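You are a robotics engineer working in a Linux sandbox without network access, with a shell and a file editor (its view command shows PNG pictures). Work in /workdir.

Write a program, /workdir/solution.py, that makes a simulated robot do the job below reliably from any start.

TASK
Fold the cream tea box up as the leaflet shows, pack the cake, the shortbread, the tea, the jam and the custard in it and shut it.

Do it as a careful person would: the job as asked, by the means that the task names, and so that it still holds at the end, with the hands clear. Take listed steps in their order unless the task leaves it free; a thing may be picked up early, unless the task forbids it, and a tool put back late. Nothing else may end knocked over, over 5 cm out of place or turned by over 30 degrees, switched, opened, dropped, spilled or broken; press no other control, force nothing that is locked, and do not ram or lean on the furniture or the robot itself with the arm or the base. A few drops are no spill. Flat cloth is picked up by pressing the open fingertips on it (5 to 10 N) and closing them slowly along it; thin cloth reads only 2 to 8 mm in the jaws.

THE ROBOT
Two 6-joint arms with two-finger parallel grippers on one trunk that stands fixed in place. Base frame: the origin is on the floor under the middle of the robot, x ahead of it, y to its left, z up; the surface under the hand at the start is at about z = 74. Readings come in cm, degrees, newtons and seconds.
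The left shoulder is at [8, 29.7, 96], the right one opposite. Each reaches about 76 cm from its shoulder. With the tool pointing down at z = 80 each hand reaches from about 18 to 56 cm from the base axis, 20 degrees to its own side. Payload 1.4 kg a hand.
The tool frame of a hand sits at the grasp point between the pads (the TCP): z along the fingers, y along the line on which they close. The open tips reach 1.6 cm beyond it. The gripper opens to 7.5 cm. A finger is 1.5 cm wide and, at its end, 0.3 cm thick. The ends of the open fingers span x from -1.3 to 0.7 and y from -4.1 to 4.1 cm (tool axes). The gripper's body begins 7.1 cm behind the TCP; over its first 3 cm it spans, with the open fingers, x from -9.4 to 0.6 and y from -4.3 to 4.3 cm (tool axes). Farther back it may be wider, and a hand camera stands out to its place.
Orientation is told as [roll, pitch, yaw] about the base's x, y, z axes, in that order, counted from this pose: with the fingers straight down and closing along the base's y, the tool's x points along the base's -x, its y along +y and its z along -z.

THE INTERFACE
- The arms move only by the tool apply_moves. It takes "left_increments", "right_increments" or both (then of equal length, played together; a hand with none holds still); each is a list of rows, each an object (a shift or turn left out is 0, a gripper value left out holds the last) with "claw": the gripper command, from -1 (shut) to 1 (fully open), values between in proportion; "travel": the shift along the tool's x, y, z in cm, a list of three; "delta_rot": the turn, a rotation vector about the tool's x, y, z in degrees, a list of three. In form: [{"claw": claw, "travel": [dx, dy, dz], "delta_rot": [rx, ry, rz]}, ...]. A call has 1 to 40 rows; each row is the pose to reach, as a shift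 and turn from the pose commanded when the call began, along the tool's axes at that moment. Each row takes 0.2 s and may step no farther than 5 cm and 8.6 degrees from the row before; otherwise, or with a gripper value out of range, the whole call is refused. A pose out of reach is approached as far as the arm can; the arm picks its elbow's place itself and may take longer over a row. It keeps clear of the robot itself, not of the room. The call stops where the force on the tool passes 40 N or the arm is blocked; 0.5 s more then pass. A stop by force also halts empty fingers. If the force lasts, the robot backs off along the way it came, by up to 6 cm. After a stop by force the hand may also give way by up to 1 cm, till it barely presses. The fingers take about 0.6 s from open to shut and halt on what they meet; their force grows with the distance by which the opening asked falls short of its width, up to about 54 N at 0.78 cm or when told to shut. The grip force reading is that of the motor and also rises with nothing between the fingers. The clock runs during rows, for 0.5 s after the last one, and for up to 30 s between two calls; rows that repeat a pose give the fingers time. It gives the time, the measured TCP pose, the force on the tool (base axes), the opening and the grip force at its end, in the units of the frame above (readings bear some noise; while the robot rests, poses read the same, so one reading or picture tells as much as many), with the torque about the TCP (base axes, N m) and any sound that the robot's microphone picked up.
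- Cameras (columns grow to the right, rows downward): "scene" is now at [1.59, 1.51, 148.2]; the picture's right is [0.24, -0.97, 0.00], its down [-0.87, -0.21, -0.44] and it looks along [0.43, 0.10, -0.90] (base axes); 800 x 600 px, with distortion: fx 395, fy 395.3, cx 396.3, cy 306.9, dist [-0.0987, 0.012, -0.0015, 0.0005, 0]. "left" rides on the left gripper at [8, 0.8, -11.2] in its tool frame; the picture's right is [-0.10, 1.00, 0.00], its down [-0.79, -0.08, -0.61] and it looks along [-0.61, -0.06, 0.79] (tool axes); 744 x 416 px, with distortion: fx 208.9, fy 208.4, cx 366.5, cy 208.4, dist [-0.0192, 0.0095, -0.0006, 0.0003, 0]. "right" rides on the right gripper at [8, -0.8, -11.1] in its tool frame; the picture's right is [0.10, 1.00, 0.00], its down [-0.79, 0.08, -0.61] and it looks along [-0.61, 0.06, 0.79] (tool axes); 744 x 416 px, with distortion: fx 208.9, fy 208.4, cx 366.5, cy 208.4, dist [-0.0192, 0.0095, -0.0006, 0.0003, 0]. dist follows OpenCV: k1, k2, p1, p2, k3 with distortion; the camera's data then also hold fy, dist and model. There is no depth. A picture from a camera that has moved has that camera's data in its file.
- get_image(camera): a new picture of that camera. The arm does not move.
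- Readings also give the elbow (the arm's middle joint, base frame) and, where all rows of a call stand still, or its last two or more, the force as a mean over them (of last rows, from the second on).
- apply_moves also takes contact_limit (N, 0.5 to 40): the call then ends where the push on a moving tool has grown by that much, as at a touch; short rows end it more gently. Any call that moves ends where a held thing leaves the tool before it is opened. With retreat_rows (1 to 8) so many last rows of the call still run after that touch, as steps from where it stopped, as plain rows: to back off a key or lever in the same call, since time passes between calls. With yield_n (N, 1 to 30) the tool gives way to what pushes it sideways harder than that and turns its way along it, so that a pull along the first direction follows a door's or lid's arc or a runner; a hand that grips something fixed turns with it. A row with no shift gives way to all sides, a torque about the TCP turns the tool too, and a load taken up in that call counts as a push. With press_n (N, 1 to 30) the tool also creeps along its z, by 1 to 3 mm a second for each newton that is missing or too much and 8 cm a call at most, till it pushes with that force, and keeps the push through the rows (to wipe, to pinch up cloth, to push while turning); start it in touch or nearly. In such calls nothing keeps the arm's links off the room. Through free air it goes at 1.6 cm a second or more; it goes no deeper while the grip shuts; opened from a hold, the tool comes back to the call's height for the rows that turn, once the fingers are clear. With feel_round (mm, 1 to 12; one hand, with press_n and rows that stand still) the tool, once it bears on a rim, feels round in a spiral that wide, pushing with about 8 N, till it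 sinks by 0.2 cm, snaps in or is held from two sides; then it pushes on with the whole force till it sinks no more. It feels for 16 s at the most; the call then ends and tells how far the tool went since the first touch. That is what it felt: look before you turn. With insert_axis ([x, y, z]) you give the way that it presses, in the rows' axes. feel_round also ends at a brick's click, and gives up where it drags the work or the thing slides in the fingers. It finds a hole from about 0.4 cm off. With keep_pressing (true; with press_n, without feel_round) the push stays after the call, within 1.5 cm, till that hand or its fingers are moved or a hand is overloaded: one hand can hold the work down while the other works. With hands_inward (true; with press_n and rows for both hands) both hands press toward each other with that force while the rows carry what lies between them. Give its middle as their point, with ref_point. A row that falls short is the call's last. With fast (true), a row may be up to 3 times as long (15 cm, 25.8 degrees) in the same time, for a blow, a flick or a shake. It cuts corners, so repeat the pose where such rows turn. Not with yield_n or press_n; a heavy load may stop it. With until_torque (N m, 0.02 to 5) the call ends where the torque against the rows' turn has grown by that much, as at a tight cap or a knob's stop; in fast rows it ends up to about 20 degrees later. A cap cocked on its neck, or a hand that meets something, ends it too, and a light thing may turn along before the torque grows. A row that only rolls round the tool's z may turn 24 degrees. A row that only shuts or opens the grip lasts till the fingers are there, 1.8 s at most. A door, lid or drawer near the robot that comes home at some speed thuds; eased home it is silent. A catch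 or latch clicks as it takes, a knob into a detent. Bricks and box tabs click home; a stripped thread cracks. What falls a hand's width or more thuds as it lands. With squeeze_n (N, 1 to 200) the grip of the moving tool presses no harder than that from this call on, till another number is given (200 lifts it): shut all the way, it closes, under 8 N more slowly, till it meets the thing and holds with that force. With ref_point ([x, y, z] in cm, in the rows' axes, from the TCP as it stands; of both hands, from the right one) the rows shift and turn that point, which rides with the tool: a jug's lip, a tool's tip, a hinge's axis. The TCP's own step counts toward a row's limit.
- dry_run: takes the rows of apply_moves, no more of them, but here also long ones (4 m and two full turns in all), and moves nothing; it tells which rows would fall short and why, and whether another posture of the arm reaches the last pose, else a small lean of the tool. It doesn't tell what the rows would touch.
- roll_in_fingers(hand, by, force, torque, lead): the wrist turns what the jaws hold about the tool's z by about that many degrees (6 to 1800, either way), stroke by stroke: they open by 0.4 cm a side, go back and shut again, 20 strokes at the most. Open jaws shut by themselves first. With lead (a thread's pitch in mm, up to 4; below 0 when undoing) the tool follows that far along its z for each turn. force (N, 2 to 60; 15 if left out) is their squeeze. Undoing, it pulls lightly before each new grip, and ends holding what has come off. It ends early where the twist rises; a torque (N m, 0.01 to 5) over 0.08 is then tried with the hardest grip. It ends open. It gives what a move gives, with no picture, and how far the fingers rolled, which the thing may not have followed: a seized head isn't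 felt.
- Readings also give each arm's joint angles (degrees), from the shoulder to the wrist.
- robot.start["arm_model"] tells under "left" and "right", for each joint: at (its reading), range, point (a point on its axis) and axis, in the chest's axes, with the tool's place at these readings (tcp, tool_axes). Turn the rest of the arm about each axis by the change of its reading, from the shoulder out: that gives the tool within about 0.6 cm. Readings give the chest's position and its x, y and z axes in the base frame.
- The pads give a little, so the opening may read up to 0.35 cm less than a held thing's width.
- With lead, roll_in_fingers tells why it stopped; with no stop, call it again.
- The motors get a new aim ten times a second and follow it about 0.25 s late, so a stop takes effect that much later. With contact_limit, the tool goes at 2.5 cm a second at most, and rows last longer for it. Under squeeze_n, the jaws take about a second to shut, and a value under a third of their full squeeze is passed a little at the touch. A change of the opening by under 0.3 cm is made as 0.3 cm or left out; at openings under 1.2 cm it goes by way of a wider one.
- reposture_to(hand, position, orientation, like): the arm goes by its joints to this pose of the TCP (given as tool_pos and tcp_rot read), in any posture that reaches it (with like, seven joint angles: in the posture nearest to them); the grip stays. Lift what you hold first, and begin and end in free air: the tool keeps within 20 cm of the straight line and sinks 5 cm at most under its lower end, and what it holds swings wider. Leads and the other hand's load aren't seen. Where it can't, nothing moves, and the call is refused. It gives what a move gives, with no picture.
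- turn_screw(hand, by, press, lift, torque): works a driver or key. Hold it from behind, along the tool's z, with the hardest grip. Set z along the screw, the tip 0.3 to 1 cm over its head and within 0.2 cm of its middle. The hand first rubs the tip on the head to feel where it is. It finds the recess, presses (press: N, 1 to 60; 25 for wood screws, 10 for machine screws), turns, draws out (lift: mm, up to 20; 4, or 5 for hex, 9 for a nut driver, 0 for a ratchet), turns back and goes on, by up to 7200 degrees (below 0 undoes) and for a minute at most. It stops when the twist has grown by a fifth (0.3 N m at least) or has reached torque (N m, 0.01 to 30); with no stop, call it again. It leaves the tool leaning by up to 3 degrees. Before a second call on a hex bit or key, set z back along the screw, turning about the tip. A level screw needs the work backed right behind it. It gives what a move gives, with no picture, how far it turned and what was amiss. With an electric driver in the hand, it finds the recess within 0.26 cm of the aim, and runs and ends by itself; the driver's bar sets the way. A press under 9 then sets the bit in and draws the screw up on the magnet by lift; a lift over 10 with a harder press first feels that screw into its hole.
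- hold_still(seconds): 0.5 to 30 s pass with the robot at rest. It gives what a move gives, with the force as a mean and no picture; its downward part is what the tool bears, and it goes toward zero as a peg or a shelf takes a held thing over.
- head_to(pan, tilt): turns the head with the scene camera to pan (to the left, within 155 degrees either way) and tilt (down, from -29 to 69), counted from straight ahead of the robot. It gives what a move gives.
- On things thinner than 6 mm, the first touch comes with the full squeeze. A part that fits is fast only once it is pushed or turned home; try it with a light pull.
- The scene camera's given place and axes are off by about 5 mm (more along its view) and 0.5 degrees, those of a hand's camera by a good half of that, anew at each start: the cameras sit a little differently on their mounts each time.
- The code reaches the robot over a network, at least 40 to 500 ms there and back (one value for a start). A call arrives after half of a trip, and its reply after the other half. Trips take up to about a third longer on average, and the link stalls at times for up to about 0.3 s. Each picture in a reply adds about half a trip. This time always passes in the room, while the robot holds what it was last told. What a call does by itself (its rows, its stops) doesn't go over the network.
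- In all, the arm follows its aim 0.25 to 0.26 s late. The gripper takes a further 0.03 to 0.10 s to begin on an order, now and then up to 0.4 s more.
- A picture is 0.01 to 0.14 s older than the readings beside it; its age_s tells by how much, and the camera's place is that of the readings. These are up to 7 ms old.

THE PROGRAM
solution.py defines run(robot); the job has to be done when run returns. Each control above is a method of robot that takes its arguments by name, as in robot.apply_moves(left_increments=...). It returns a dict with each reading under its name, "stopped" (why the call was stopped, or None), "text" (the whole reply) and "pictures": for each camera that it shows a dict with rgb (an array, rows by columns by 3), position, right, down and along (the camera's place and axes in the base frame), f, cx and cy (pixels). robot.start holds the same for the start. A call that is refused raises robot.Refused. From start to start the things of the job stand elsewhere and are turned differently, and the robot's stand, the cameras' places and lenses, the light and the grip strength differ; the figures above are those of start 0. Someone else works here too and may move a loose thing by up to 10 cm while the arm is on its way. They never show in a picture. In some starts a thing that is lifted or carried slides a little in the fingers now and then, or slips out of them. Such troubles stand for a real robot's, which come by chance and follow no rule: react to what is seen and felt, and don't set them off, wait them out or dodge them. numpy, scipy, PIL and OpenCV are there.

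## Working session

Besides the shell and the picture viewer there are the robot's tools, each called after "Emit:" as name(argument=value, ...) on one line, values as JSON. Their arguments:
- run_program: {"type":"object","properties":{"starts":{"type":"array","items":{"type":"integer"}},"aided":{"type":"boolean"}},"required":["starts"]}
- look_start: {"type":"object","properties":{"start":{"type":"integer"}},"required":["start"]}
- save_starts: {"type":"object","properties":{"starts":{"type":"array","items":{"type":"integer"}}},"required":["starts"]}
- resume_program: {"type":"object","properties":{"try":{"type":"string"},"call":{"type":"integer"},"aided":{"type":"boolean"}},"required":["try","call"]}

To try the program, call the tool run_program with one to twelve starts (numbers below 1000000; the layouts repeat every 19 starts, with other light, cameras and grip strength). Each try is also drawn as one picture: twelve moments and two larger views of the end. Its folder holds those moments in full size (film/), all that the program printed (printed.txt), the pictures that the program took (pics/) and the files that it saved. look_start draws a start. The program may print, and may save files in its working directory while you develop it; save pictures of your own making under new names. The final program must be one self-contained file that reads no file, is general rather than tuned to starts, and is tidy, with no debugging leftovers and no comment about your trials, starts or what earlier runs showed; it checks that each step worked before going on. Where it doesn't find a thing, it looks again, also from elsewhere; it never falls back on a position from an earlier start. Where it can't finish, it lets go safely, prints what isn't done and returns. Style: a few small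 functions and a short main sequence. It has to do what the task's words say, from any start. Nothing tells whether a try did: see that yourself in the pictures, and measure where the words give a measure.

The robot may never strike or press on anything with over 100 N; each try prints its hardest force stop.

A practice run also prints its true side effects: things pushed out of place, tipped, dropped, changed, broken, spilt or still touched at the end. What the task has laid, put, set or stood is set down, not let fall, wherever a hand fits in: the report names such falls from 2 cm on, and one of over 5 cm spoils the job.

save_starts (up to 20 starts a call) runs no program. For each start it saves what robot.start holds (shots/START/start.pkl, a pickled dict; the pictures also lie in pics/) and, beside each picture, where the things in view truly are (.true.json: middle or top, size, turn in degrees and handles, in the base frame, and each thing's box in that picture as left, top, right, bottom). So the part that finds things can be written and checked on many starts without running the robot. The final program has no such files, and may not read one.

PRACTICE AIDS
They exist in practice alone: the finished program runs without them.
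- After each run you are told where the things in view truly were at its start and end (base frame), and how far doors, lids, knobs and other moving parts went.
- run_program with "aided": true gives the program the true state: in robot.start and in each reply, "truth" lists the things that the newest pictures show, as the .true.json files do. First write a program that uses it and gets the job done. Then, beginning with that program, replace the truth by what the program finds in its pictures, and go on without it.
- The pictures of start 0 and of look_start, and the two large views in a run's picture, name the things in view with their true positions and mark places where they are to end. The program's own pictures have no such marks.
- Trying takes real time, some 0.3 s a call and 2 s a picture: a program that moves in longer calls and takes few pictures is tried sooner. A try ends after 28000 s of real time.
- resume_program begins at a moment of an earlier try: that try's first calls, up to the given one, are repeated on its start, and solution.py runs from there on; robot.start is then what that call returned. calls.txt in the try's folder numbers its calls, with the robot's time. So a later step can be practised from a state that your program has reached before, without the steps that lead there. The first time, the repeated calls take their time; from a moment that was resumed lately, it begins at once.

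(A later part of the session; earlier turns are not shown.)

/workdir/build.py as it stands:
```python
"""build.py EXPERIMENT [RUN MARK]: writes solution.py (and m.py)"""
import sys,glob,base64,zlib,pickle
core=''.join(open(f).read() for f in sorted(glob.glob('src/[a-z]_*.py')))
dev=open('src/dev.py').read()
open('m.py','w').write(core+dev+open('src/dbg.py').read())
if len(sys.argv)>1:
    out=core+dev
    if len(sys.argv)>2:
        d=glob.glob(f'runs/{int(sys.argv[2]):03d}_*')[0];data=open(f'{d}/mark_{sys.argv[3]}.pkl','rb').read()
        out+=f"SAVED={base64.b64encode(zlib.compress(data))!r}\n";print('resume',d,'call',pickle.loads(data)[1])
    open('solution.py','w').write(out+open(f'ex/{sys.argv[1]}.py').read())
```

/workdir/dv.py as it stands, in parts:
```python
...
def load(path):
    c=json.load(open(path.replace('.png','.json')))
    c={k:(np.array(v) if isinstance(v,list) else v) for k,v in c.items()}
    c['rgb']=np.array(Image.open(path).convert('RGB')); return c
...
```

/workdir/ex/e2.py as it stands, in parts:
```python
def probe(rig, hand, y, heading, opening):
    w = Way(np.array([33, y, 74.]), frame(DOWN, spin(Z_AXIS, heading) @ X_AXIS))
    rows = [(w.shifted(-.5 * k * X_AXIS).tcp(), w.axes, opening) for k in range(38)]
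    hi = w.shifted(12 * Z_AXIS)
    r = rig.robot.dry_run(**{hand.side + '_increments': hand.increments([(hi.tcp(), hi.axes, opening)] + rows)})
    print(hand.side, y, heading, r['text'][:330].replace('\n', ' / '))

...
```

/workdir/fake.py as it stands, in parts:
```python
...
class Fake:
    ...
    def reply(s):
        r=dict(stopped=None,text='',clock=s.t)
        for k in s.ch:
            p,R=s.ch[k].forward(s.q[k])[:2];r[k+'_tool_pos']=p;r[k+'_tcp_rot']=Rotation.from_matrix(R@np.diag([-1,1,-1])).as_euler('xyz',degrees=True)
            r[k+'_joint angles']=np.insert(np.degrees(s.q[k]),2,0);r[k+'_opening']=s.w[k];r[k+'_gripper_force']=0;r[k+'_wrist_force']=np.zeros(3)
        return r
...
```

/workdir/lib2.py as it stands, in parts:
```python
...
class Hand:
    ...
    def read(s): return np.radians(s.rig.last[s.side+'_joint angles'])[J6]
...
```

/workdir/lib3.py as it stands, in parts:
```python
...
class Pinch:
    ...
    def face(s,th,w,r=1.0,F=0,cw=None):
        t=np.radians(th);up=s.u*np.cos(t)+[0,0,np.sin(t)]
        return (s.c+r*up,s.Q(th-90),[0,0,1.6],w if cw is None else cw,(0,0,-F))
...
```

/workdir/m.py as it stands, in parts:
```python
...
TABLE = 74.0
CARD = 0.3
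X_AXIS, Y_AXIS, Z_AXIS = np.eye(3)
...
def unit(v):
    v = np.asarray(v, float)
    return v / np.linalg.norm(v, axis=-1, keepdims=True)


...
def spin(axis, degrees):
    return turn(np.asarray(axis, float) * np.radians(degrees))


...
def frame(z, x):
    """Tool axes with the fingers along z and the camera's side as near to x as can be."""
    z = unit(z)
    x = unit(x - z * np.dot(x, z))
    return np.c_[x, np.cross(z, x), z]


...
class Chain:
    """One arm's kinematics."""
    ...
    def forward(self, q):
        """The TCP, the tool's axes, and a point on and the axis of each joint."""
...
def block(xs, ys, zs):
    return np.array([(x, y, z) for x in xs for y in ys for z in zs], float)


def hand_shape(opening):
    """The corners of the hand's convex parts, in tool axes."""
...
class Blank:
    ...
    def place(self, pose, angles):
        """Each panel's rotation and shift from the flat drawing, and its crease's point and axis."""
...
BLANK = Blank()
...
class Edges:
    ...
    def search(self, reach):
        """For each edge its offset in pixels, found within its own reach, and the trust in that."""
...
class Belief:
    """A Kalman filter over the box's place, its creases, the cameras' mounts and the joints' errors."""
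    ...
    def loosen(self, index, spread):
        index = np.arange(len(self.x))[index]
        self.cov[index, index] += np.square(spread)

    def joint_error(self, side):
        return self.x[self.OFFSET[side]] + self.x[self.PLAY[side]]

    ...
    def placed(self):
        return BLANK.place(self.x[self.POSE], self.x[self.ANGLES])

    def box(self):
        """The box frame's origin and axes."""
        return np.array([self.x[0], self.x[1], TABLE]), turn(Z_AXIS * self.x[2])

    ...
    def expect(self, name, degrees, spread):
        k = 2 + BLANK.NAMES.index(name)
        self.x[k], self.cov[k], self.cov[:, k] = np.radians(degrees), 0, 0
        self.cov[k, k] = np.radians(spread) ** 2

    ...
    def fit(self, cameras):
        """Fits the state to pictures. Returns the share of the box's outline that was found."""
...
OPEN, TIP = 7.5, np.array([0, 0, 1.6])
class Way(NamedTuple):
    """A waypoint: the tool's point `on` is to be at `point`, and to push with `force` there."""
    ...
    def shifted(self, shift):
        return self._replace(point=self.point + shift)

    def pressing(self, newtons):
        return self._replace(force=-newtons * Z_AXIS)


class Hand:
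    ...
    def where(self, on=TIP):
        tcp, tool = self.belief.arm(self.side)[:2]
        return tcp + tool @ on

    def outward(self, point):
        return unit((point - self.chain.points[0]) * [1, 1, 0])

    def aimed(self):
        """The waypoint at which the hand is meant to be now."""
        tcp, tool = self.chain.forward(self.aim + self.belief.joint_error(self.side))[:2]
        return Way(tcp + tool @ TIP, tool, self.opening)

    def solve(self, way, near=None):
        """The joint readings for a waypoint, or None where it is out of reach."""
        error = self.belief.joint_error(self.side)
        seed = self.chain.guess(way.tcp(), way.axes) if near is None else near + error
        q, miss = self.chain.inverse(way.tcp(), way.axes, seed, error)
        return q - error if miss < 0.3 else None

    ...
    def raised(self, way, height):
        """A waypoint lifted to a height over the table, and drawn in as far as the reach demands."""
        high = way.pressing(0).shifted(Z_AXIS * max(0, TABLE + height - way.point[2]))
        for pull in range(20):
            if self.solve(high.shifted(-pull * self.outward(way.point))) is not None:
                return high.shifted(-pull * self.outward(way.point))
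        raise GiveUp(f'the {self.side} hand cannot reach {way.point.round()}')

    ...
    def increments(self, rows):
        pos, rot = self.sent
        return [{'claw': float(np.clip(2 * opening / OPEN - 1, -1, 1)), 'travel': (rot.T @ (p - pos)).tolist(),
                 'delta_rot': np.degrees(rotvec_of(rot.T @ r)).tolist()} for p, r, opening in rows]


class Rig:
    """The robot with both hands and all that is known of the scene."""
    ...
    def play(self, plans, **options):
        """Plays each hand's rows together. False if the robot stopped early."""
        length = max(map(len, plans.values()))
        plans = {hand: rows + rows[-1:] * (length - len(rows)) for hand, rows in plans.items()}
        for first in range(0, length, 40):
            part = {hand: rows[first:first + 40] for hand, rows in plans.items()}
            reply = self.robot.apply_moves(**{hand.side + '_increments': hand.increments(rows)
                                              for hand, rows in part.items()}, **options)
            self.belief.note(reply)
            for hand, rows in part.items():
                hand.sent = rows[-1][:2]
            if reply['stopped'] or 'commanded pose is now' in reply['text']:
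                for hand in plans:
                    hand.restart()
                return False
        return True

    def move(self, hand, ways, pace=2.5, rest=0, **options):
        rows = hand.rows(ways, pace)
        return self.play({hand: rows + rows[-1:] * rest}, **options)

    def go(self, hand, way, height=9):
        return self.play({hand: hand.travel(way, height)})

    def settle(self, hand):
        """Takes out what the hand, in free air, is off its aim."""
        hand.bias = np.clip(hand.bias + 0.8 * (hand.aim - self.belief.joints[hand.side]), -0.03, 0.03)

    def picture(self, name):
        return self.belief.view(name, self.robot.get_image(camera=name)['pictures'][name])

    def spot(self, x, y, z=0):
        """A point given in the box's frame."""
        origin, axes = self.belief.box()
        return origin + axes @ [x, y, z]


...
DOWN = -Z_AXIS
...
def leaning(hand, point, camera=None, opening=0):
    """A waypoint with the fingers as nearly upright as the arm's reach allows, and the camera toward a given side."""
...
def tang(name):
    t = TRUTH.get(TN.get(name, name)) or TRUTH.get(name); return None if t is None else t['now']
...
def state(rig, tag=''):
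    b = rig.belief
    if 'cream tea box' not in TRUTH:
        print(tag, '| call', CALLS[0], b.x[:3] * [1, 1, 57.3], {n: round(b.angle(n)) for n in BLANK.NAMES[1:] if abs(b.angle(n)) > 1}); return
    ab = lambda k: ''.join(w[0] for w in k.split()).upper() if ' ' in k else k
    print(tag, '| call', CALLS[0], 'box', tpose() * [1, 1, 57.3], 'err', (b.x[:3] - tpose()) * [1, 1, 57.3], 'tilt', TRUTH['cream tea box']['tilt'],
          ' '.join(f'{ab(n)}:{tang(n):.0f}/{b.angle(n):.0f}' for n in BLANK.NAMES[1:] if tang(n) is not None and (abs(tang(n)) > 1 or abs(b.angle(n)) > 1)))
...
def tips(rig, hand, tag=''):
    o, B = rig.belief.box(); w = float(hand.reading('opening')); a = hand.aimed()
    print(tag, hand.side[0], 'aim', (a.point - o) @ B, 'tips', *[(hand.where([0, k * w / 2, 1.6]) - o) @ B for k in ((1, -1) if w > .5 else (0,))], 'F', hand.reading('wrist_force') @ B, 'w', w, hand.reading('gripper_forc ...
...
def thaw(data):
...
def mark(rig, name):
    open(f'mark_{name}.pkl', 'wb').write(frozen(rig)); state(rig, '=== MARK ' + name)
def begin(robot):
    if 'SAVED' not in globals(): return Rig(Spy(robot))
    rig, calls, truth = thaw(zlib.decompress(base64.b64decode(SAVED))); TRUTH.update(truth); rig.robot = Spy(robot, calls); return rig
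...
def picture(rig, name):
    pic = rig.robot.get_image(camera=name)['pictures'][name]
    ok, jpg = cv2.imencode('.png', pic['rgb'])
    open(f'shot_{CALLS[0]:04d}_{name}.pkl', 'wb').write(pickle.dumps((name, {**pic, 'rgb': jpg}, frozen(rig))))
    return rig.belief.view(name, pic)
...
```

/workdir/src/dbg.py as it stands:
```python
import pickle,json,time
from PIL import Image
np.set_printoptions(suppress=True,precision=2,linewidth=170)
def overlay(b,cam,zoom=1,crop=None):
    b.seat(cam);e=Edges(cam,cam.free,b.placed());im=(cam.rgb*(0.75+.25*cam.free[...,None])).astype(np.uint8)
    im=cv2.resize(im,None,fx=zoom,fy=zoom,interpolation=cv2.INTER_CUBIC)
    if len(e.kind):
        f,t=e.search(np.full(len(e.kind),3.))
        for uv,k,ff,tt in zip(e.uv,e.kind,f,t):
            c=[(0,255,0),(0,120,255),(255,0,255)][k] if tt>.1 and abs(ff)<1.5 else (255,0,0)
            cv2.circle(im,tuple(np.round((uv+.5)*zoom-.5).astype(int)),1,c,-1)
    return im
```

```bash
cd /workdir; cat > src/e_fold.py <<'E'


# ---------------------------------------------------------------- folding

def press(rig, hand, way, newtons=24, height=9):
    """Sets the fingertips on the card and leaves them pressing."""
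    rig.go(hand, way.shifted(1.2 * Z_AXIS), height)
    rig.settle(hand)
    rig.move(hand, [way, way.pressing(newtons)], 1)


def release(rig, hand, height=8):
    rig.move(hand, [hand.aimed(), hand.raised(hand.aimed(), height)])


def hold(rig, hand, x, y, camera, roll=0):
    """Pins the card to the table with shut fingers."""
    axes = rig.belief.box()[1]
    way = leaning(hand, rig.spot(x, y, CARD), axes @ camera)
    press(rig, hand, way._replace(axes=spin(axes[:, 0], roll) @ way.axes))


class Crease:
    """A level crease of a flat panel, with waypoints in the plane across it: `out` from the crease, and up."""

    def __init__(self, rig, name, along, camera):
        _, point, out, outline = BLANK.PANELS[name]
        axes = rig.belief.box()[1]
        self.length = np.sort((np.array(outline) - point) @ out)[-1]
        self.origin = rig.spot(*np.add(point, along), CARD / 2)
        self.out, self.camera = axes @ [*out, 0], axes @ camera
        self.outer = np.sign(frame(DOWN, self.camera)[:, 1] @ self.out)

    def way(self, place, gap, finger, roll=0, force=(0, 0)):
        """Puts a fingertip (1 the outer, -1 the inner) at a place, with the hand rolled inward."""
        axes = frame(self.out * np.sin(roll) + DOWN * np.cos(roll), self.camera)
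        return Way(self.origin + place[0] * self.out + place[1] * Z_AXIS, axes, gap,
                   np.array([0, self.outer * finger * gap / 2, 1.6]), force[0] * self.out + force[1] * Z_AXIS)


def pry(rig, hand, crease):
    """Lifts a flat panel's edge off the table: one finger presses behind the crease, the other catches the edge."""
    back = min(2, OPEN - crease.length - 0.9)
    span = back + crease.length
    both = crease.way((OPEN / 2 - 1 - back, 0), OPEN, -2 / OPEN, -0.04)
    press(rig, hand, both, height=7)
    tips(rig, hand, 'down')
    gap = span - 0.7
    rig.move(hand, [crease.way((gap / 2 - 1 - back, 0), gap, -2 / gap, -0.04, (0, -24))], 1, 2, squeeze_n=35)
    tips(rig, hand, 'shut')
    ways = []
    for angle in np.radians(np.arange(5, 41, 5)):
        out, up = back + crease.length * np.cos(angle), crease.length * np.sin(angle) - CARD
        gap = np.hypot(out, up)
        way = crease.way((-back, CARD / 2), gap, -1, np.arctan2(up, out), (0, -24))
        ways.append(way._replace(opening=gap - 0.7 - angle))
    rig.move(hand, ways, 1.5)
    tips(rig, hand, 'arc')
    rig.move(hand, [crease.way((-back, 0.5), OPEN, -1, np.arctan2(up, out))])


def crease_over(rig, hand, crease, start, end):
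    """Pushes a raised panel over with the outer finger: first by its edge, then by its face."""
    length, radius = crease.length, crease.length - 1.3
    edge = length * np.array([np.cos(start), np.sin(start)])
    low = np.clip(edge[1] - 1.5, 0.3, radius - 0.3)
    rig.move(hand, [crease.way((edge[0] + 1, max(low, hand.where()[2] - TABLE)), OPEN, 1)])
    rig.move(hand, [crease.way((edge[0] + 1, low), OPEN, 1)])
    tips(rig, hand, 'ready')
    ways = [crease.way((edge[0], low), OPEN, 1, force=(-2, 0))]
    for angle in np.arange(start + 0.1, 1.2, 0.1):
        up = min(low + length * np.sin(angle) - edge[1], radius)
        ways.append(crease.way((length * np.cos(angle), up), 5, 1, force=(-3, 1)))
    rig.move(hand, ways, 1)
    tips(rig, hand, 'edge')
    for group in (np.radians([80, 90, 100, 110, 120]), np.linspace(np.radians(130), end, 5)):
        rig.move(hand, [crease.way(((radius) * np.cos(a) + 0.2 * np.sin(a), radius * np.sin(a) - 0.2 * np.cos(a)), 3.5, 1,
                                   force=(-5 * np.sin(a), 5 * np.cos(a))) for a in group], 1)
        tips(rig, hand, 'face')
    rig.move(hand, [crease.way((radius * np.cos(a) + 0.3, radius * np.sin(a) + 0.3), 3.5, 1) for a in np.arange(end, 1.0, -0.3)]
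             + [crease.way((3, radius), 5, 1), crease.way((3, 7), 5, 1)])
    tips(rig, hand, 'off')
E
cat > ex/e3.py <<'E'
def relook(rig, hand):
    cam = rig.picture(hand.side); rig.belief.loosen(Belief.POSE, [.5, .5, .02])
    for n in BLANK.NAMES[1:]:
        if tang(n) is not None: rig.belief.expect(n, tang(n), 1)
    print('fit', rig.belief.fit([cam]), end=' '); state(rig)

def run(robot):
    rig = begin(robot); L, R = rig.left, rig.right
    w = Way(rig.spot(0, -3, CARD), frame(DOWN, rig.belief.box()[1] @ -Y_AXIS), OPEN)
    press(rig, R, w, 16); tips(rig, R, 'press')
    d = np.array([-3., 0, 0]); F = -16 * Z_AXIS + 7 * unit(d)
    rig.move(R, [w._replace(force=F), w.shifted(d)._replace(force=F)], 1); tips(rig, R, 'dragged')
    release(rig, R); rig.belief.x[0] -= 3; rig.belief.loosen(Belief.POSE, [1, 1, .03]); relook(rig, R)
    hold(rig, L, -2.5, 11, -X_AXIS, 12); tips(rig, L, 'hold')
    for name in ('left side', 'right side'):
        c = Crease(rig, name, (0, -4), -Y_AXIS)
        pry(rig, R, c); tips(rig, R, 'pried')
        crease_over(rig, R, c, np.radians(tang(name)), np.radians(170))
        relook(rig, R)
    mark(rig, 'sides')
E
python3 build.py e3 17 cal; cat > t6.py <<'E'
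"""t6.py EXP RUN MARK: run an experiment on the kinematic stand-in"""
from fake import *
import m,sys,glob,os
d=glob.glob(f'runs/{int(sys.argv[2]):03d}_*')[0];n=int(d.split('start')[-1])
s=pickle.load(open(f'shots/{n}/start.pkl','rb'));f=Fake(s);data=open(f'{d}/mark_{sys.argv[3]}.pkl','rb').read()
r=thaw(data)[0]
for h in(r.left,r.right): f.q[h.side]=r.belief.joints[h.side];f.cmd[h.side]=h.sent
m.SAVED=base64.b64encode(zlib.compress(data));Rig.picture=m._picture;Belief.fit=lambda s,c:0;m.mark=lambda *a:0;m.tips=m.state=lambda *a:0
m.tang=lambda n:15.
exec(open(f'ex/{sys.argv[1]}.py').read(),m.__dict__)
t=time.time();m.run(f);print('robot s',f.t,'cpu',time.time()-t)
E
python3 t6.py e3 17 cal
```

```text
resume runs/017_start9 call 27
fit 0 fit 0 fit 0 robot s 57.40000000000021 cpu 0.4374516010284424
```

Emit:
resume_program(try="runs/017_start9", call=27, aided=true)

```text
start 9: the program ran to its end; ended at 114 s after 31 calls; force stops 0; side effects: none; picture: runs/019_start9/film.png
truly, at the start (base frame, cm): cream tea box middle [39.3, -10.7, 74.1], turned 177.0 degrees; cake middle [24.3, 31.7, 75.2], turned 40.0 degrees; cream tea box inside top [39.3, -10.8, 74.3], turned 177.0 degrees; shortbread middle [30.7, 14.3, 75.0], turned -126.0 degrees; tea middle [47.9, 35.7, 74.9], turned -82.0 degrees; jam middle [53.3, 17.2, 75.0], turned -121.0 degrees; custard middle [43.6, 19.3, 75.2], turned 138.0 degrees; cream tea box right front ear middle [27.6, 0.7, 74.1], turned to -0.0 degrees (shut 90.0, open 0.0); cream tea box right side middle [27.0, -10.0, 74.1], turned to 0.0 degrees (shut 90.0, open 0.0); cream tea box front wall middle [39.9, 0.1, 74.1], turned to -0.0 degrees (shut 90.0, open 0.0); cream tea box wall top middle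 [40.1, 3.1, 74.1], turned to -0.0 degrees (shut 90.0, open 0.0); cream tea box right back ear middle [26.4, -20.7, 74.1], turned to 0.0 degrees (shut 90.0, open 0.0); cream tea box inner wall middle [40.2, 6.1, 74.1], turned to -0.0 degrees (shut 90.0, open 0.0); cream tea box back wall middle [38.7, -21.5, 74.1], turned to -0.0 degrees (shut 90.0, open 0.0); cream tea box left front ear middle [52.2, -0.6, 74.1], turned to -0.0 degrees (shut 90.0, open 0.0); cream tea box left side middle [51.6, -11.4, 74.1], turned to 0.0 degrees (shut 90.0, open 0.0)
truly, at the end (base frame, cm): cream tea box middle [37.2, -10.8, 74.2], turned 177.0 degrees; cake middle [24.3, 31.7, 75.2], turned 40.0 degrees; cream tea box inside top [37.2, -11.0, 74.3], turned 177.0 degrees; shortbread middle [30.7, 14.3, 75.0], turned -126.0 degrees; tea middle [47.9, 35.7, 74.9], turned -82.0 degrees; jam middle [53.3, 17.2, 75.0], turned -121.0 degrees; custard middle [43.6, 19.3, 75.2], turned 138.0 degrees; cream tea box inner wall middle [38.0, 5.9, 74.2], turned to -0.0 degrees (shut 90.0, open 0.0); cream tea box wall top middle [37.8, 3.0, 74.2], turned to -0.0 degrees (shut 90.0, open 0.0); cream tea box front wall middle [37.7, 0.0, 74.2], turned to 0.0 degrees (shut 90.0, open 0.0); cream tea box left front ear middle [50.0, -0.6, 74.2], turned to 0.0 degrees (shut 90.0, open 0.0); cream tea box right front ear middle [25.4, 0.5, 74.2], turned to 0.0 degrees (shut 90.0, open 0.0); cream tea box right side middle [24.9, -10.2, 74.2], turned to 0.0 degrees (shut 90.0, open 0.0); cream tea box right back ear middle [24.4, -21.0, 74.2], turned to 0.0 degrees (shut 90.0, open 0.0); cream tea box left side middle [49.5, -11.3, 74.2], turned to 0.0 degrees (shut 90.0, open 0.0); cream tea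 box back wall middle [36.7, -21.6, 74.1], turned to -0.0 degrees (shut 90.0, open 0.0)
truly, parts that move: cream tea box right front ear turns from 90 (shut) to 0 (open) degrees: -0 at the start, -0 to -0 on the way, 0 at the end; cream tea box right side turns from 90 (shut) to 0 (open) degrees: 0 at the start, 0 to 0 on the way, 0 at the end; cream tea box front wall turns from 90 (shut) to 0 (open) degrees: -0 at the start, -0 to -0 on the way, 0 at the end; cream tea box wall top turns from 90 (shut) to 0 (open) degrees: -0 at the start, -0 to -0 on the way, -0 at the end; cream tea box right back ear turns from 90 (shut) to 0 (open) degrees: 0 at the start, 0 to 0 on the way, 0 at the end; cream tea box inner wall turns from 90 (shut) to 0 (open) degrees: -0 at the start, -0 to -0 on the way, -0 at the end; cream tea box back wall turns from 90 (shut) to 0 (open) degrees: -0 at the start, -0 to -0 on the way, -0 at the end; cream tea box left front ear turns from 90 (shut) to 0 (open) degrees: -0 at the start, -0 to -0 on the way, 0 at the end

fit 0.8787878787878788  | call 46 box [ 37.2 -10.8  -3. ] err [0.52 0.71 1.56] tilt 0 
   !! 47 ["right hand out of reach, approached as far as the arm can: row 6 (row 6: the arm would meet the robot's body; short by 2.3 cm and 0.0 degrees)"]
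   !! 48 ["right hand out of reach, approached as far as the arm can: row 1 (row 1: the arm would meet the robot's body; short by 2.0 cm and 1.0 degrees)"]
down r aim [-12.12  -4.     0.11] tips [-21.67  -0.09  11.41] [-14.27  -0.29  12.64] F [2.1  4.05 0.3 ] w 7.5 0.0  | call 48 box [ 37.2 -10.8  -3. ] err [0.52 0.71 1.56] tilt 0 
shut r aim [-11.32  -4.     0.11] tips [-19.93   0.06  11.94] [-14.13  -0.1   12.92] F [-1.13 -2.63 -1.3 ] w 5.89 0.1  | call 49 box [ 37.2 -10.8  -3. ] err [0.52 0.71 1.56] tilt 0 
arc r aim [-11.04  -4.     1.86] tips [-15.39   2.    14.29] [-10.83   2.19  13.2 ] F [-2.53 -2.96 -0.1 ] w 4.69 0.0  | call 50 box [ 37.2 -10.8  -3. ] err [0.52 0.71 1.56] tilt 0 
pried r aim [-11.61  -4.     2.54] tips [-19.52   1.83  18.56] [-12.32   1.8   16.47] F [ 0.52 -0.89 -1.4 ] w 7.5 0.1  | call 51 box [ 37.2 -10.8  -3. ] err [0.52 0.71 1.56] tilt 0 
   !! 52 ['right hand out of reach, approached as far as the arm can: row 5 (row 5: joint 4 at its end (1 is at the shoulder); short by 2.3 cm and 4.0 degrees)']
   !! 53 ["right hand out of reach, approached as far as the arm can: row 7 (row 7: the arm would meet the robot's body; short by 2.4 cm and 0.0 degrees)"]
ready r aim [-12.22  -4.     0.45] tips [-22.38   0.71  12.08] [-14.89   0.44  12.5 ] F [-0.53  1.19  2.7 ] w 7.5 0.1  | call 53 box [ 37.2 -10.8  -3. ] err [0.52 0.71 1.56] tilt 0 
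edge r aim [-9.56 -4.    4.17] tips [-16.84   1.13  16.35] [-11.88   1.07  16.91] F [-2.14 -2.35 -1.3 ] w 4.99 0.1  | call 54 box [ 37.2 -10.8  -3. ] err [0.52 0.71 1.56] tilt 0 
face r aim [-6.06 -4.    3.73] tips [-12.02   0.6   16.25] [-8.67  0.54 16.67] F [-4.54 -2.31 -1.3 ] w 3.38 0.1  | call 55 box [ 37.2 -10.8  -3. ] err [0.52 0.71 1.56] tilt 0 
face r aim [-3.98 -4.    1.05] tips [-10.72   0.92  13.56] [-7.36  0.86 13.88] F [-0.43  1.09  2.3 ] w 3.38 0.0  | call 56 box [ 37.2 -10.8  -3. ] err [0.52 0.71 1.56] tilt 0 
off r aim [-10.15  -4.     7.15] tips [-18.56   1.52  19.09] [-13.57   1.39  19.44] F [ 0.88  0.72 -1.9 ] w 5.01 0.0  | call 57 box [ 37.2 -10.8  -3. ] err [0.52 0.71 1.56] tilt 0 
fit 0.9787234042553191  | call 58 box [ 37.2 -10.8  -3. ] err [0.52 0.52 1.78] tilt 0 
=== MARK sides | call 58 box [ 37.2 -10.8  -3. ] err [0.52 0.52 1.78] tilt 0
```

```bash
cd /workdir; head -22 runs/019_start9/printed.txt | cut -c1-300
```

```text
press r aim [-0.  -3.   0.3] tips [-4.07 -2.93  0.  ] [ 3.4  -2.86 -0.02] F [ 2.41  2.4  15.4 ] w 7.47 0.0  | call 29 box [ 39.3 -10.7  -3. ] err [0.58 0.77 0.76] tilt 0 
dragged r aim [-3.   -3.12  0.3 ] tips [-6.66 -3.3  -0.03] [ 0.77 -3.28 -0.04] F [ 7.12  2.18 14.5 ] w 7.43 0.1  | call 30 box [ 37.4 -10.8  -3. ] err [2.48 0.87 0.76] tilt 0 
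fit 0.9285714285714286  | call 32 box [ 37.2 -10.8  -3. ] err [0.51 0.74 1.6 ] tilt 0 
   !! 33 ['left hand out of reach, approached as far as the arm can: row 15 (row 15: the arm would meet the other arm; short by 3.6 cm and 1.0 degrees)']
   !! 34 ['left hand out of reach, approached as far as the arm can: row 1 (row 1: the arm would meet the other arm; short by 2.7 cm and 2.0 degrees)']
hold l aim [-2.5 11.   0.3] tips [ 0.39 17.11 12.51] F [-5.9   4.16 -0.7 ] w 0.0 39.0  | call 34 box [ 37.2 -10.8  -3. ] err [0.51 0.74 1.6 ] tilt 0 
   !! 35 ['right hand out of reach, approached as far as the arm can: row 2 (row 2: the arm would meet the other arm; short by 3.6 cm and 1.0 degrees)']
down r aim [12.13 -4.01  0.13] tips [-8.19 -4.72  1.48] [-0.79 -4.98  0.26] F [-0.4   0.19  0.9 ] w 7.5 0.2  | call 36 box [ 37.2 -10.8  -3. ] err [0.51 0.74 1.6 ] tilt 0 
shut r aim [11.32 -4.    0.11] tips [-7.06 -3.82  1.81] [-1.31 -4.06  1.05] F [ 2.29  0.46 -1.4 ] w 5.8 0.0  | call 37 box [ 37.2 -10.8  -3. ] err [0.51 0.74 1.6 ] tilt 0 
arc r aim [11.07 -4.    1.89] tips [-10.87  -6.17   1.38] [-6.09 -6.19  2.66] F [ 3.04  2.48 -2.3 ] w 4.95 0.0  | call 38 box [ 37.2 -10.8  -3. ] err [0.51 0.74 1.6 ] tilt 0 
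pried r aim [11.61 -4.    2.54] tips [-3.41 -2.89  8.64] [ 2.94 -3.03 12.63] F [-0.8   0.18 -2.6 ] w 7.5 0.0  | call 39 box [ 37.2 -10.8  -3. ] err [0.51 0.74 1.6 ] tilt 0 
   !! 40 ['right hand out of reach, approached as far as the arm can: row 6 (row 6: the arm would meet the other arm; short by 1.6 cm and 5.0 degrees)']
ready r aim [12.22 -4.    0.45] tips [-3.01 -3.8   6.87] [ 4.43 -3.98  7.82] F [-1.61  0.26  0.9 ] w 7.5 0.0  | call 41 box [ 37.2 -10.8  -3. ] err [0.51 0.74 1.6 ] tilt 0 
edge r aim [ 9.56 -4.    4.17] tips [-5.99 -3.14 10.23] [-1.   -3.33 10.64] F [5.34 2.43 0.1 ] w 5.01 0.0  | call 42 box [ 37.2 -10.8  -3. ] err [0.51 0.74 1.6 ] tilt 0 
face r aim [ 6.06 -4.    3.73] tips [-9.79 -3.47  8.17] [-6.19 -3.63  8.3 ] F [ 4.24  2.6  -1.9 ] w 3.61 0.0  | call 43 box [ 37.2 -10.8  -3. ] err [0.51 0.74 1.6 ] tilt 0 
face r aim [ 3.98 -4.    1.05] tips [-10.39  -3.19   4.88] [-6.79 -3.35  5.1 ] F [ 1.2  -0.07  1.6 ] w 3.61 0.1  | call 44 box [ 37.2 -10.8  -3. ] err [0.51 0.74 1.6 ] tilt 0 
off r aim [10.15 -4.    7.15] tips [-4.2  -3.   13.63] [ 0.76 -3.13 14.34] F [ 0.34 -1.49 -2.2 ] w 5.01 0.2  | call 45 box [ 37.2 -10.8  -3. ] err [0.51 0.74 1.6 ] tilt 0 
fit 0.8787878787878788  | call 46 box [ 37.2 -10.8  -3. ] err [0.52 0.71 1.56] tilt 0 
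   !! 47 ["right hand out of reach, approached as far as the arm can: row 6 (row 6: the arm would meet the robot's body; short by 2.3 cm and 0.0 degrees)"]
   !! 48 ["right hand out of reach, approached as far as the arm can: row 1 (row 1: the arm would meet the robot's body; short by 2.0 cm and 1.0 degrees)"]
down r aim [-12.12  -4.     0.11] tips [-21.67  -0.09  11.41] [-14.27  -0.29  12.64] F [2.1  4.05 0.3 ] w 7.5 0.0  | call 48 box [ 37.2 -10.8  -3. ] err [0.52 0.71 1.56] tilt 0 
shut r aim [-11.32  -4.     0.11] tips [-19.93   0.06  11.94] [-14.13  -0.1   12.92] F [-1.13 -2.63 -1.3 ] w 5.89 0.1  | call 49 box [ 37.2 -10.8  -3. ] err [0.52 0.71 1.56] tilt 0 
```

View /workdir/runs/019_start9/film.png

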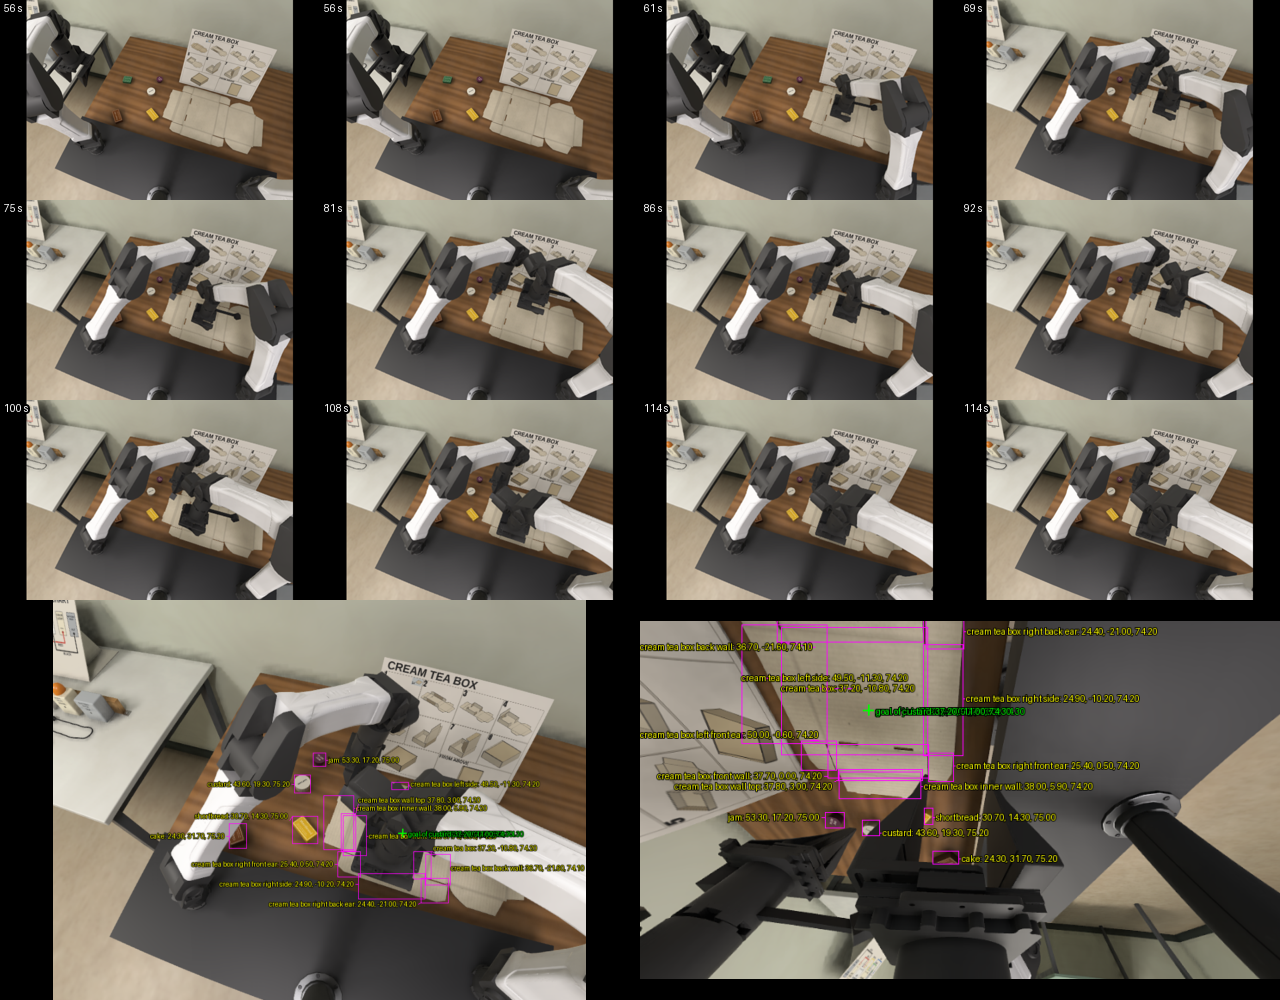

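```bash
cd /workdir; cat > ex/e4.py <<'E'
import re
def run(robot):
    rig = begin(robot); L, R = rig.left, rig.right; rng = np.random.default_rng(0); out = []
    def pose(hand, p):
        o = hand.outward(p); ax = frame(DOWN, spin(Z_AXIS, rng.uniform(-95, 95)) @ -o)
        v = unit(np.r_[rng.normal(size=2), 0] + np.cross(DOWN, o) * .8)
        return Way(p, spin(v, rng.uniform(0, 40)) @ ax)
    while len(out) < 330:
        a = pose(L, np.array([rng.uniform(28, 46), rng.uniform(-5, 14), rng.uniform(74, 82)]))
        b = pose(R, a.point * [1, 1, 0] + [rng.uniform(-14, 14), -36, rng.uniform(74, 82)])
        if b.point[0] < 28: continue
        qa = L.solve(a); ways = [b.shifted(k * Y_AXIS) for k in range(34)]; qb = [R.solve(w) for w in ways]
        n = next((i for i, q in enumerate(qb) if q is None), 34)
        if qa is None or n < 26: continue
        qb = qb[:n]
        r = robot.dry_run(left_increments=L.increments([(*L.chain.forward(qa)[:2], 0)] * n), right_increments=R.increments([(*R.chain.forward(q)[:2], 0) for q in qb]))
        out.append((qa, qb, r['text']))
        if len(out) < 8: print(r['text'][:500])
    pickle.dump(out, open('probe.pkl', 'wb'))
E
python3 build.py e4 17 cal
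```

```text
resume runs/017_start9 call 27
```

Emit:
resume_program(try="runs/017_start9", call=27)

```text
start 9: the program ran to its end; ended at 141 s after 330 calls; force stops 0; side effects: none; picture: runs/020_start9/film.png
truly, at the start (base frame, cm): cream tea box middle [39.3, -10.7, 74.1], turned 177.0 degrees; cake middle [24.3, 31.7, 75.2], turned 40.0 degrees; cream tea box inside top [39.3, -10.8, 74.3], turned 177.0 degrees; shortbread middle [30.7, 14.3, 75.0], turned -126.0 degrees; tea middle [47.9, 35.7, 74.9], turned -82.0 degrees; jam middle [53.3, 17.2, 75.0], turned -121.0 degrees; custard middle [43.6, 19.3, 75.2], turned 138.0 degrees; cream tea box right front ear middle [27.6, 0.7, 74.1], turned to -0.0 degrees (shut 90.0, open 0.0); cream tea box right side middle [27.0, -10.0, 74.1], turned to 0.0 degrees (shut 90.0, open 0.0); cream tea box front wall middle [39.9, 0.1, 74.1], turned to -0.0 degrees (shut 90.0, open 0.0); cream tea box wall top middle [40.1, 3.1, 74.1], turned to -0.0 degrees (shut 90.0, open 0.0); cream tea box right back ear middle [26.4, -20.7, 74.1], turned to 0.0 degrees (shut 90.0, open 0.0); cream tea box inner wall middle [40.2, 6.1, 74.1], turned to -0.0 degrees (shut 90.0, open 0.0); cream tea box back wall middle [38.7, -21.5, 74.1], turned to -0.0 degrees (shut 90.0, open 0.0); cream tea box left front ear middle [52.2, -0.6, 74.1], turned to -0.0 degrees (shut 90.0, open 0.0); cream tea box left side middle [51.6, -11.4, 74.1], turned to 0.0 degrees (shut 90.0, open 0.0)
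truly, at the end (base frame, cm): cream tea box middle [39.3, -10.7, 74.1], turned 177.0 degrees; cake middle [24.3, 31.7, 75.2], turned 40.0 degrees; cream tea box inside top [39.3, -10.8, 74.3], turned 177.0 degrees; shortbread middle [30.7, 14.3, 75.0], turned -126.0 degrees; tea middle [47.9, 35.7, 74.9], turned -82.0 degrees; jam middle [53.3, 17.2, 75.0], turned -121.0 degrees; custard middle [43.6, 19.3, 75.2], turned 138.0 degrees; cream tea box right lid wing middle [26.9, -31.5, 74.1], turned to 0.0 degrees (shut 90.0, open 0.0); cream tea box lid flap middle [37.6, -41.6, 74.1], turned to 0.0 degrees (shut 90.0, open 0.0); cream tea box lid middle [38.1, -31.8, 74.1], turned to 0.0 degrees (shut 90.0, open 0.0); cream tea box right back ear middle [26.4, -20.7, 74.1], turned to 0.0 degrees (shut 90.0, open 0.0); cream tea box back wall middle [38.7, -21.5, 74.1], turned to -0.0 degrees (shut 90.0, open 0.0); cream tea box left lid wing middle [49.3, -32.7, 74.1], turned to 0.0 degrees (shut 90.0, open 0.0)
truly, parts that move: cream tea box right front ear turns from 90 (shut) to 0 (open) degrees: -0 at the start, -0 to -0 on the way, -0 at the end; cream tea box right side turns from 90 (shut) to 0 (open) degrees: 0 at the start, 0 to 0 on the way, 0 at the end; cream tea box front wall turns from 90 (shut) to 0 (open) degrees: -0 at the start, -0 to -0 on the way, -0 at the end; cream tea box wall top turns from 90 (shut) to 0 (open) degrees: -0 at the start, -0 to -0 on the way, -0 at the end; cream tea box right back ear turns from 90 (shut) to 0 (open) degrees: 0 at the start, 0 to 0 on the way, 0 at the end; cream tea box inner wall turns from 90 (shut) to 0 (open) degrees: -0 at the start, -0 to -0 on the way, -0 at the end; cream tea box back wall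 turns from 90 (shut) to 0 (open) degrees: -0 at the start, -0 to -0 on the way, -0 at the end; cream tea box left front ear turns from 90 (shut) to 0 (open) degrees: -0 at the start, -0 to -0 on the way, -0 at the end
right hand would fall short: row 19, 20, 21, 22, 23, 24, 25, 26, 27, 28, 29, 30, 31, 32, 33, 34 (row 19: the arm would meet the other arm; short by 0.8 cm and 0.0 degrees; another posture of the arm reaches the last pose)
right hand would fall short: row 24, 25, 26, 27 (row 24: the arm would meet the other arm; short by 0.4 cm and 0.0 degrees; another posture of the arm reaches the last pose)
every row is in reach
right hand would fall short: row 1, 2, 3, 4, 5, 6, 7, 8, 9, 10, 11, 12, 13, 14, 15, 16, 17, 18, 19, 20, 21, 22, 23, 24, 25, 26, 27, 28, 29, 30, 31, 32, 33, 34 (row 1: the arm would meet the robot's body; short by 5.9 cm and 9.0 degrees; another posture of the arm reaches the last pose)
every row is in reach
right hand would fall short: row 25, 26, 27, 28, 29, 30, 31, 32, 33, 34 (row 25: the arm would meet the other arm; short by 0.9 cm and 0.0 degrees; another posture of the arm reaches the last pose)
right hand would fall short: row 25, 26, 27, 28, 29 (row 25: the arm would meet the other arm; short by 0.6 cm and 0.0 degrees; another posture of the arm reaches the last pose)
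```

```bash
cd /workdir; cat > col.py <<'E'
"""distances between the arms' parts (development only)"""
from m import *
def gjk(A,B):
    v=A.mean(0)-B.mean(0);S=np.zeros((0,3))
    from scipy.optimize import nnls
    for _ in range(25):
        w=A[(A@v).argmin()]-B[(B@v).argmax()]
        if len(S) and v@v-v@w<1e-3*(v@v)+1e-6: break
        S=np.vstack([S,w]);l=nnls(np.vstack([S.T,1e3*np.ones(len(S))]),np.r_[0,0,0,1e3])[0];v=l@S;S=S[l>0]
        if v@v<1e-6: return 0.
    return np.sqrt(v@v)
def parts(chain,q,opening=7.5):
    t,R,P,A=chain.forward(q);H=[p@R.T+t for p in hand_shape(opening)]
    j5=P[4]-A[4]*((P[4]-t)@A[4]-(np.array([-4.4,0,-16.6])@R.T)@A[4])
    return dict(f1=H[0],r1=H[1],f2=H[2],r2=H[3],body=H[4],neck=H[5],cam=H[6],wrist=np.array([j5,P[3]]),j5=np.array([P[4],j5]),j4=np.array([P[3]-3*A[3],P[3]+3*A[3]]),fore=np.array([P[2],P[3]]))
E
cat > t8.py <<'E'
from col import *
import re
D=pickle.load(open('runs/020_start9/probe.pkl','rb'));s=pickle.load(open('shots/9/start.pkl','rb'));CL,CR=Chain(s,'left'),Chain(s,'right')
rows=[]
for qa,qb,t in D:
    mm=re.search(r'right hand.*?\(row (\d+): the arm would meet the other arm; short by ([\d.]+)',t)
    if 'left hand' in t: continue
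    if mm and int(mm[1])>2: k=int(mm[1])-1;q=qb[k]+(qb[k-1]-qb[k])*min(1,float(mm[2]));hit=1
    elif t.startswith('every'): q=qb[-1];hit=0
    else: continue
    a,b=parts(CL,qa),parts(CR,q);rows.append((hit,np.array([[gjk(a[i],b[j]) for j in b] for i in a])))
names=list(a);pickle.dump((names,rows),open('/tmp/rows.pkl','wb'))
hit=np.array([r[0] for r in rows]);M=np.array([r[1] for r in rows]);print(len(rows),hit.sum())
from scipy.optimize import least_squares
g=[0,1,0,1,2,3,4,5,6,7,8];gn=['finger','root','body','neck','cam','wrist','j5','j4','fore']
def res(p):
    r=p[g];c=(M-r[:,None]-r[None]).reshape(len(M),-1).min(1);return np.where(hit,c,np.minimum(c,0))
best=min((least_squares(res,np.array([1,1,1,1,c,3,3,3,5.]),loss='soft_l1',f_scale=.3) for c in(-5,0,1)),key=lambda r:r.cost)
print(dict(zip(gn,best.x.round(2))));e=res(best.x);print(np.percentile(e[hit>0],[0,5,25,50,75,95,100]),np.sort(e[hit==0])[:5])
r=best.x[g];C=(M-r[:,None]-r[None]).reshape(len(M),-1).argmin(1)
import collections;cc=collections.defaultdict(list)
for c,h,ee in zip(C,hit,e):
    if h: cc[tuple(sorted((gn[g[c//11]],gn[g[c%11]])))].append(ee)
for k,v in sorted(cc.items()): print(k,len(v),np.round([np.min(v),np.median(v),np.max(v)],1))
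E
python3 t8.py
```

```text
318 237
{'finger': np.float64(-4.9), 'root': np.float64(0.01), 'body': np.float64(0.01), 'neck': np.float64(0.03), 'cam': np.float64(-2.39), 'wrist': np.float64(-4.25), 'j5': np.float64(4.54), 'j4': np.float64(3.65), 'fore': np.float64(3.46)}
[-2.37 -0.94 -0.13 -0.02  0.29  1.28  3.51] [-0.75 -0.75 -0.72 -0.7  -0.57]
('body', 'j5') 20 [-1.6 -0.3  1.8]
('body', 'neck') 1 [-0. -0. -0.]
('body', 'root') 22 [-0.  -0.   1.1]
('cam', 'j5') 22 [-1.7  0.1  3.5]
('fore', 'j4') 2 [-0.  1.  2.]
('j4', 'j4') 5 [-2.4 -0.4  0.7]
('j4', 'j5') 32 [-0.4  0.   1.3]
('j5', 'j5') 39 [-0.7  0.   1.5]
('j5', 'neck') 3 [-0.2  0.2  0.3]
('j5', 'root') 24 [-2.  -0.4  0.7]
('neck', 'root') 13 [-0.  -0.   1.3]
('root', 'root') 54 [-0.  -0.   1.5]
```

```bash
cd /workdir; sed -i 's/a,b=parts(CL,qa),parts(CR,q)/a,b=parts(CL,qa,W),parts(CR,q,W)/; s/^rows=\[\]/rows=[];import sys;W=float(sys.argv[1])/; s/loss=.soft_l1.,f_scale=.3/loss="soft_l1",f_scale=.3,bounds=([-9,.4,.4,.4,-9,-9,0,0,0],9)/' t8.py; python3 t8.py 0; python3 t8.py 7.5
```

```text
318 237
{'finger': np.float64(-5.99), 'root': np.float64(0.4), 'body': np.float64(0.4), 'neck': np.float64(0.4), 'cam': np.float64(-2.5), 'wrist': np.float64(3.11), 'j5': np.float64(4.72), 'j4': np.float64(3.61), 'fore': np.float64(3.93)}
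[-2.28 -1.05 -0.72 -0.21  0.36  1.39  3.43] [-1.15 -1.13 -0.83 -0.8  -0.8 ]
('body', 'body') 28 [-0.8 -0.8  0.1]
('body', 'j4') 1 [-0.9 -0.9 -0.9]
('body', 'j5') 40 [-2.2 -0.3  2. ]
('body', 'root') 24 [-0.8 -0.8  0.9]
('cam', 'j5') 22 [-1.8  0.1  3.4]
('fore', 'fore') 1 [-0.5 -0.5 -0.5]
('fore', 'j4') 2 [0.1 0.9 1.6]
('fore', 'j5') 3 [-0.2  0.7  2.3]
('j4', 'j4') 5 [-2.3  0.4  2.3]
('j4', 'j5') 33 [-0.6 -0.   1.7]
('j5', 'j5') 68 [-1.   0.1  1.5]
('j5', 'neck') 6 [-0.9 -0.4 -0.2]
('j5', 'root') 3 [-1.4  0.3  0.3]
('neck', 'root') 1 [-0.8 -0.8 -0.8]
318 237
{'finger': np.float64(-2.48), 'root': np.float64(0.4), 'body': np.float64(0.4), 'neck': np.float64(0.4), 'cam': np.float64(-2.12), 'wrist': np.float64(2.85), 'j5': np.float64(4.53), 'j4': np.float64(3.63), 'fore': np.float64(2.05)}
[-2.35 -1.29 -0.8  -0.79  0.04  1.01  3.25] [-1.13 -1.01 -0.98 -0.96 -0.8 ]
('body', 'j5') 19 [-2.  -0.8  1.4]
('body', 'neck') 1 [-0.8 -0.8 -0.8]
('body', 'root') 41 [-0.8 -0.8  1.1]
('cam', 'j5') 20 [-1.9  0.1  3.2]
('cam', 'root') 1 [1.7 1.7 1.7]
('j4', 'j4') 5 [-2.3 -0.3  0.7]
('j4', 'j5') 22 [-0.4  0.   1.2]
('j5', 'j5') 17 [-0.4  0.5  1.4]
('j5', 'neck') 2 [-0.7 -0.4 -0. ]
('j5', 'root') 18 [-2.3 -1.   0.4]
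('neck', 'root') 4 [-0.7 -0.4  0.6]
('root', 'root') 87 [-0.8 -0.8  0.9]
```

```bash
cd /workdir; cat >> col.py <<'E'
RAD=dict(f1=.3,r1=.6,f2=.3,r2=.6,body=.8,neck=.8,cam=0,wrist=3.5,j5=5.2,j4=4.2,fore=4.2)
BEAM=block((-7,13.3),(-42,42),(81,87.5))
def clearance(chains,q,w):
    a,b=(parts(chains[k],q[k],w[k]) for k in('left','right'));best=(99,'')
    for i in a:
        for j in b:
            if np.linalg.norm(a[i].mean(0)-b[j].mean(0))<26: best=min(best,(round(gjk(a[i],b[j])-RAD[i]-RAD[j],1),f'L.{i}-R.{j}'))
    for k in chains:
        p=parts(chains[k],q[k],7.5)
        for i in('r1','r2','body','f1','f2'):
            if p[i][:,0].min()<20: best=min(best,(round(gjk(p[i],BEAM)-2.2,1),f'{k}.{i}-beam'))
        z=min(p[i][:,2].min() for i in('cam','body'))-TABLE
        if z<3: best=min(best,(round(z,1),f'{k}-table'))
    return best
def walls(belief,side,q,w,skip=()):
    rots,sh=belief.placed()[:2];p=parts(belief.chains[side],q+belief.joint_error(side),w);best=(99,'')
    for k,(n,v) in enumerate(BLANK.PANELS.items()):
        o=np.c_[np.array(v[3]),np.zeros(len(v[3]))]@rots[k].T+sh[k]
        if o[:,2].max()<TABLE+1 or n in skip: continue
        for i in('f1','f2','r1','r2','body','cam'): best=min(best,(round(gjk(p[i],o)-.15,1),f'{side}.{i}-{n}'))
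    return best
E
cat > t6.py <<'E'
"""t6.py EXP RUN MARK: run an experiment on the kinematic stand-in"""
from fake import *
from col import clearance,walls
import m,sys,glob,os
d=glob.glob(f'runs/{int(sys.argv[2]):03d}_*')[0];n=int(d.split('start')[-1])
s=pickle.load(open(f'shots/{n}/start.pkl','rb'));f=Fake(s);data=open(f'{d}/mark_{sys.argv[3]}.pkl','rb').read()
r=thaw(data)[0]
for h in(r.left,r.right): f.q[h.side]=r.belief.joints[h.side];f.cmd[h.side]=h.sent
m.SAVED=base64.b64encode(zlib.compress(data));Rig.picture=m._picture;Belief.fit=lambda s,c:1;m.state=lambda *a:0;m.FAKE=True
worst=[(99,'')];RIG=[]
def hook(f):
    rig=RIG[0];q={h.side:f.q[h.side]-h.torque/h.STIFFNESS for h in(rig.left,rig.right)};worst[0]=min(worst[0],clearance(f.ch,q,f.w))
def tips(rig,hand=None,tag=''):
    mg=np.degrees(np.minimum(hand.aim-hand.chain.low,hand.chain.high-hand.aim)) if isinstance(hand,Hand) else np.zeros(1)
    print(f'{tag:10s} clear',worst[0],'margin',round(mg.min()),'j',mg.argmin()+1,[walls(rig.belief,h.side,h.aim,h.opening) for h in(rig.left,rig.right)] if len(sys.argv)>4 else '');worst[0]=(99,'')
f.hook=hook;m.tips=tips;m.mark=lambda rig,n:tips(rig,None,n);b=m.begin
def begin(robot): RIG.append(b(robot));return RIG[0]
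m.begin=begin;m.tang=lambda n:15. if RIG[0].belief.angle(n)<1 and n in m.__dict__.get('PRIED',[]) else RIG[0].belief.angle(n)
exec(open(f'ex/{sys.argv[1]}.py').read(),m.__dict__)
t=time.time();m.run(f);print('robot s',f.t,'cpu',time.time()-t)
E
python3 - <<'E'
s=open('/workdir/src/c_move.py').read()
s=s.replace("if reply['stopped'] or 'commanded pose is now' in reply['text']:","if reply['stopped'] or 'out of reach' in reply['text']:")
open('/workdir/src/c_move.py','w').write(s)
s=open('/workdir/ex/e3.py').read()
s=s.replace("    hold(rig, L, -2.5, 11, -X_AXIS, 12)","    rig.go(R, Way(rig.spot(5, -12, 8), w.axes, OPEN)); hold(rig, L, -2.5, 12.5, -X_AXIS, -25)")
s=s.replace("(0, -4), -Y","(0, -4.5), -Y").replace("np.radians(tang(name))","np.radians(max(10, tang(name)))")
open('/workdir/ex/e3.py','w').write(s)
E
python3 build.py e3 17 cal; python3 t6.py e3 17 cal
```

```text
resume runs/017_start9 call 27
press      clear (99, '') margin 46 j 4 
dragged    clear (99, '') margin 50 j 4 
fit 1 hold       clear (np.float64(11.1), 'L.r2-R.body') margin 67 j 5 
down       clear (np.float64(5.8), 'L.body-R.body') margin 29 j 4 
shut       clear (np.float64(5.8), 'L.body-R.body') margin 31 j 4 
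arc        clear (np.float64(5.6), 'L.body-R.body') margin 57 j 6 
pried      clear (np.float64(5.8), 'L.body-R.body') margin 57 j 6 
ready      clear (np.float64(5.9), 'L.body-R.body') margin 33 j 4 
edge       clear (np.float64(5.8), 'L.body-R.body') margin 32 j 4 
face       clear (np.float64(5.9), 'L.body-R.r1') margin 37 j 4 
face       clear (np.float64(5.6), 'L.body-R.body') margin 45 j 4 
off        clear (np.float64(5.6), 'L.body-R.body') margin 25 j 4 
fit 1 down       clear (np.float64(1.4), 'right.r1-beam') margin 41 j 3 
shut       clear (np.float64(2.6), 'right.r1-beam') margin 42 j 3 
arc        clear (np.float64(0.1), 'right.r1-beam') margin 26 j 4 
pried      clear (np.float64(5.1), 'L.body-R.body') margin 26 j 4 
ready      clear (np.float64(1.7), 'right.r1-beam') margin 43 j 3 
edge       clear (np.float64(1.5), 'right.r1-beam') margin 50 j 3 
face       clear (np.float64(5.6), 'L.body-R.r2') margin 50 j 4 
face       clear (np.float64(5.1), 'L.body-R.body') margin 54 j 4 
off        clear (np.float64(3.9), 'right.r1-beam') margin 44 j 4 
fit 1 sides      clear (99, '') margin 0 j 1 
robot s 59.10000000000023 cpu 1.4956295490264893
```

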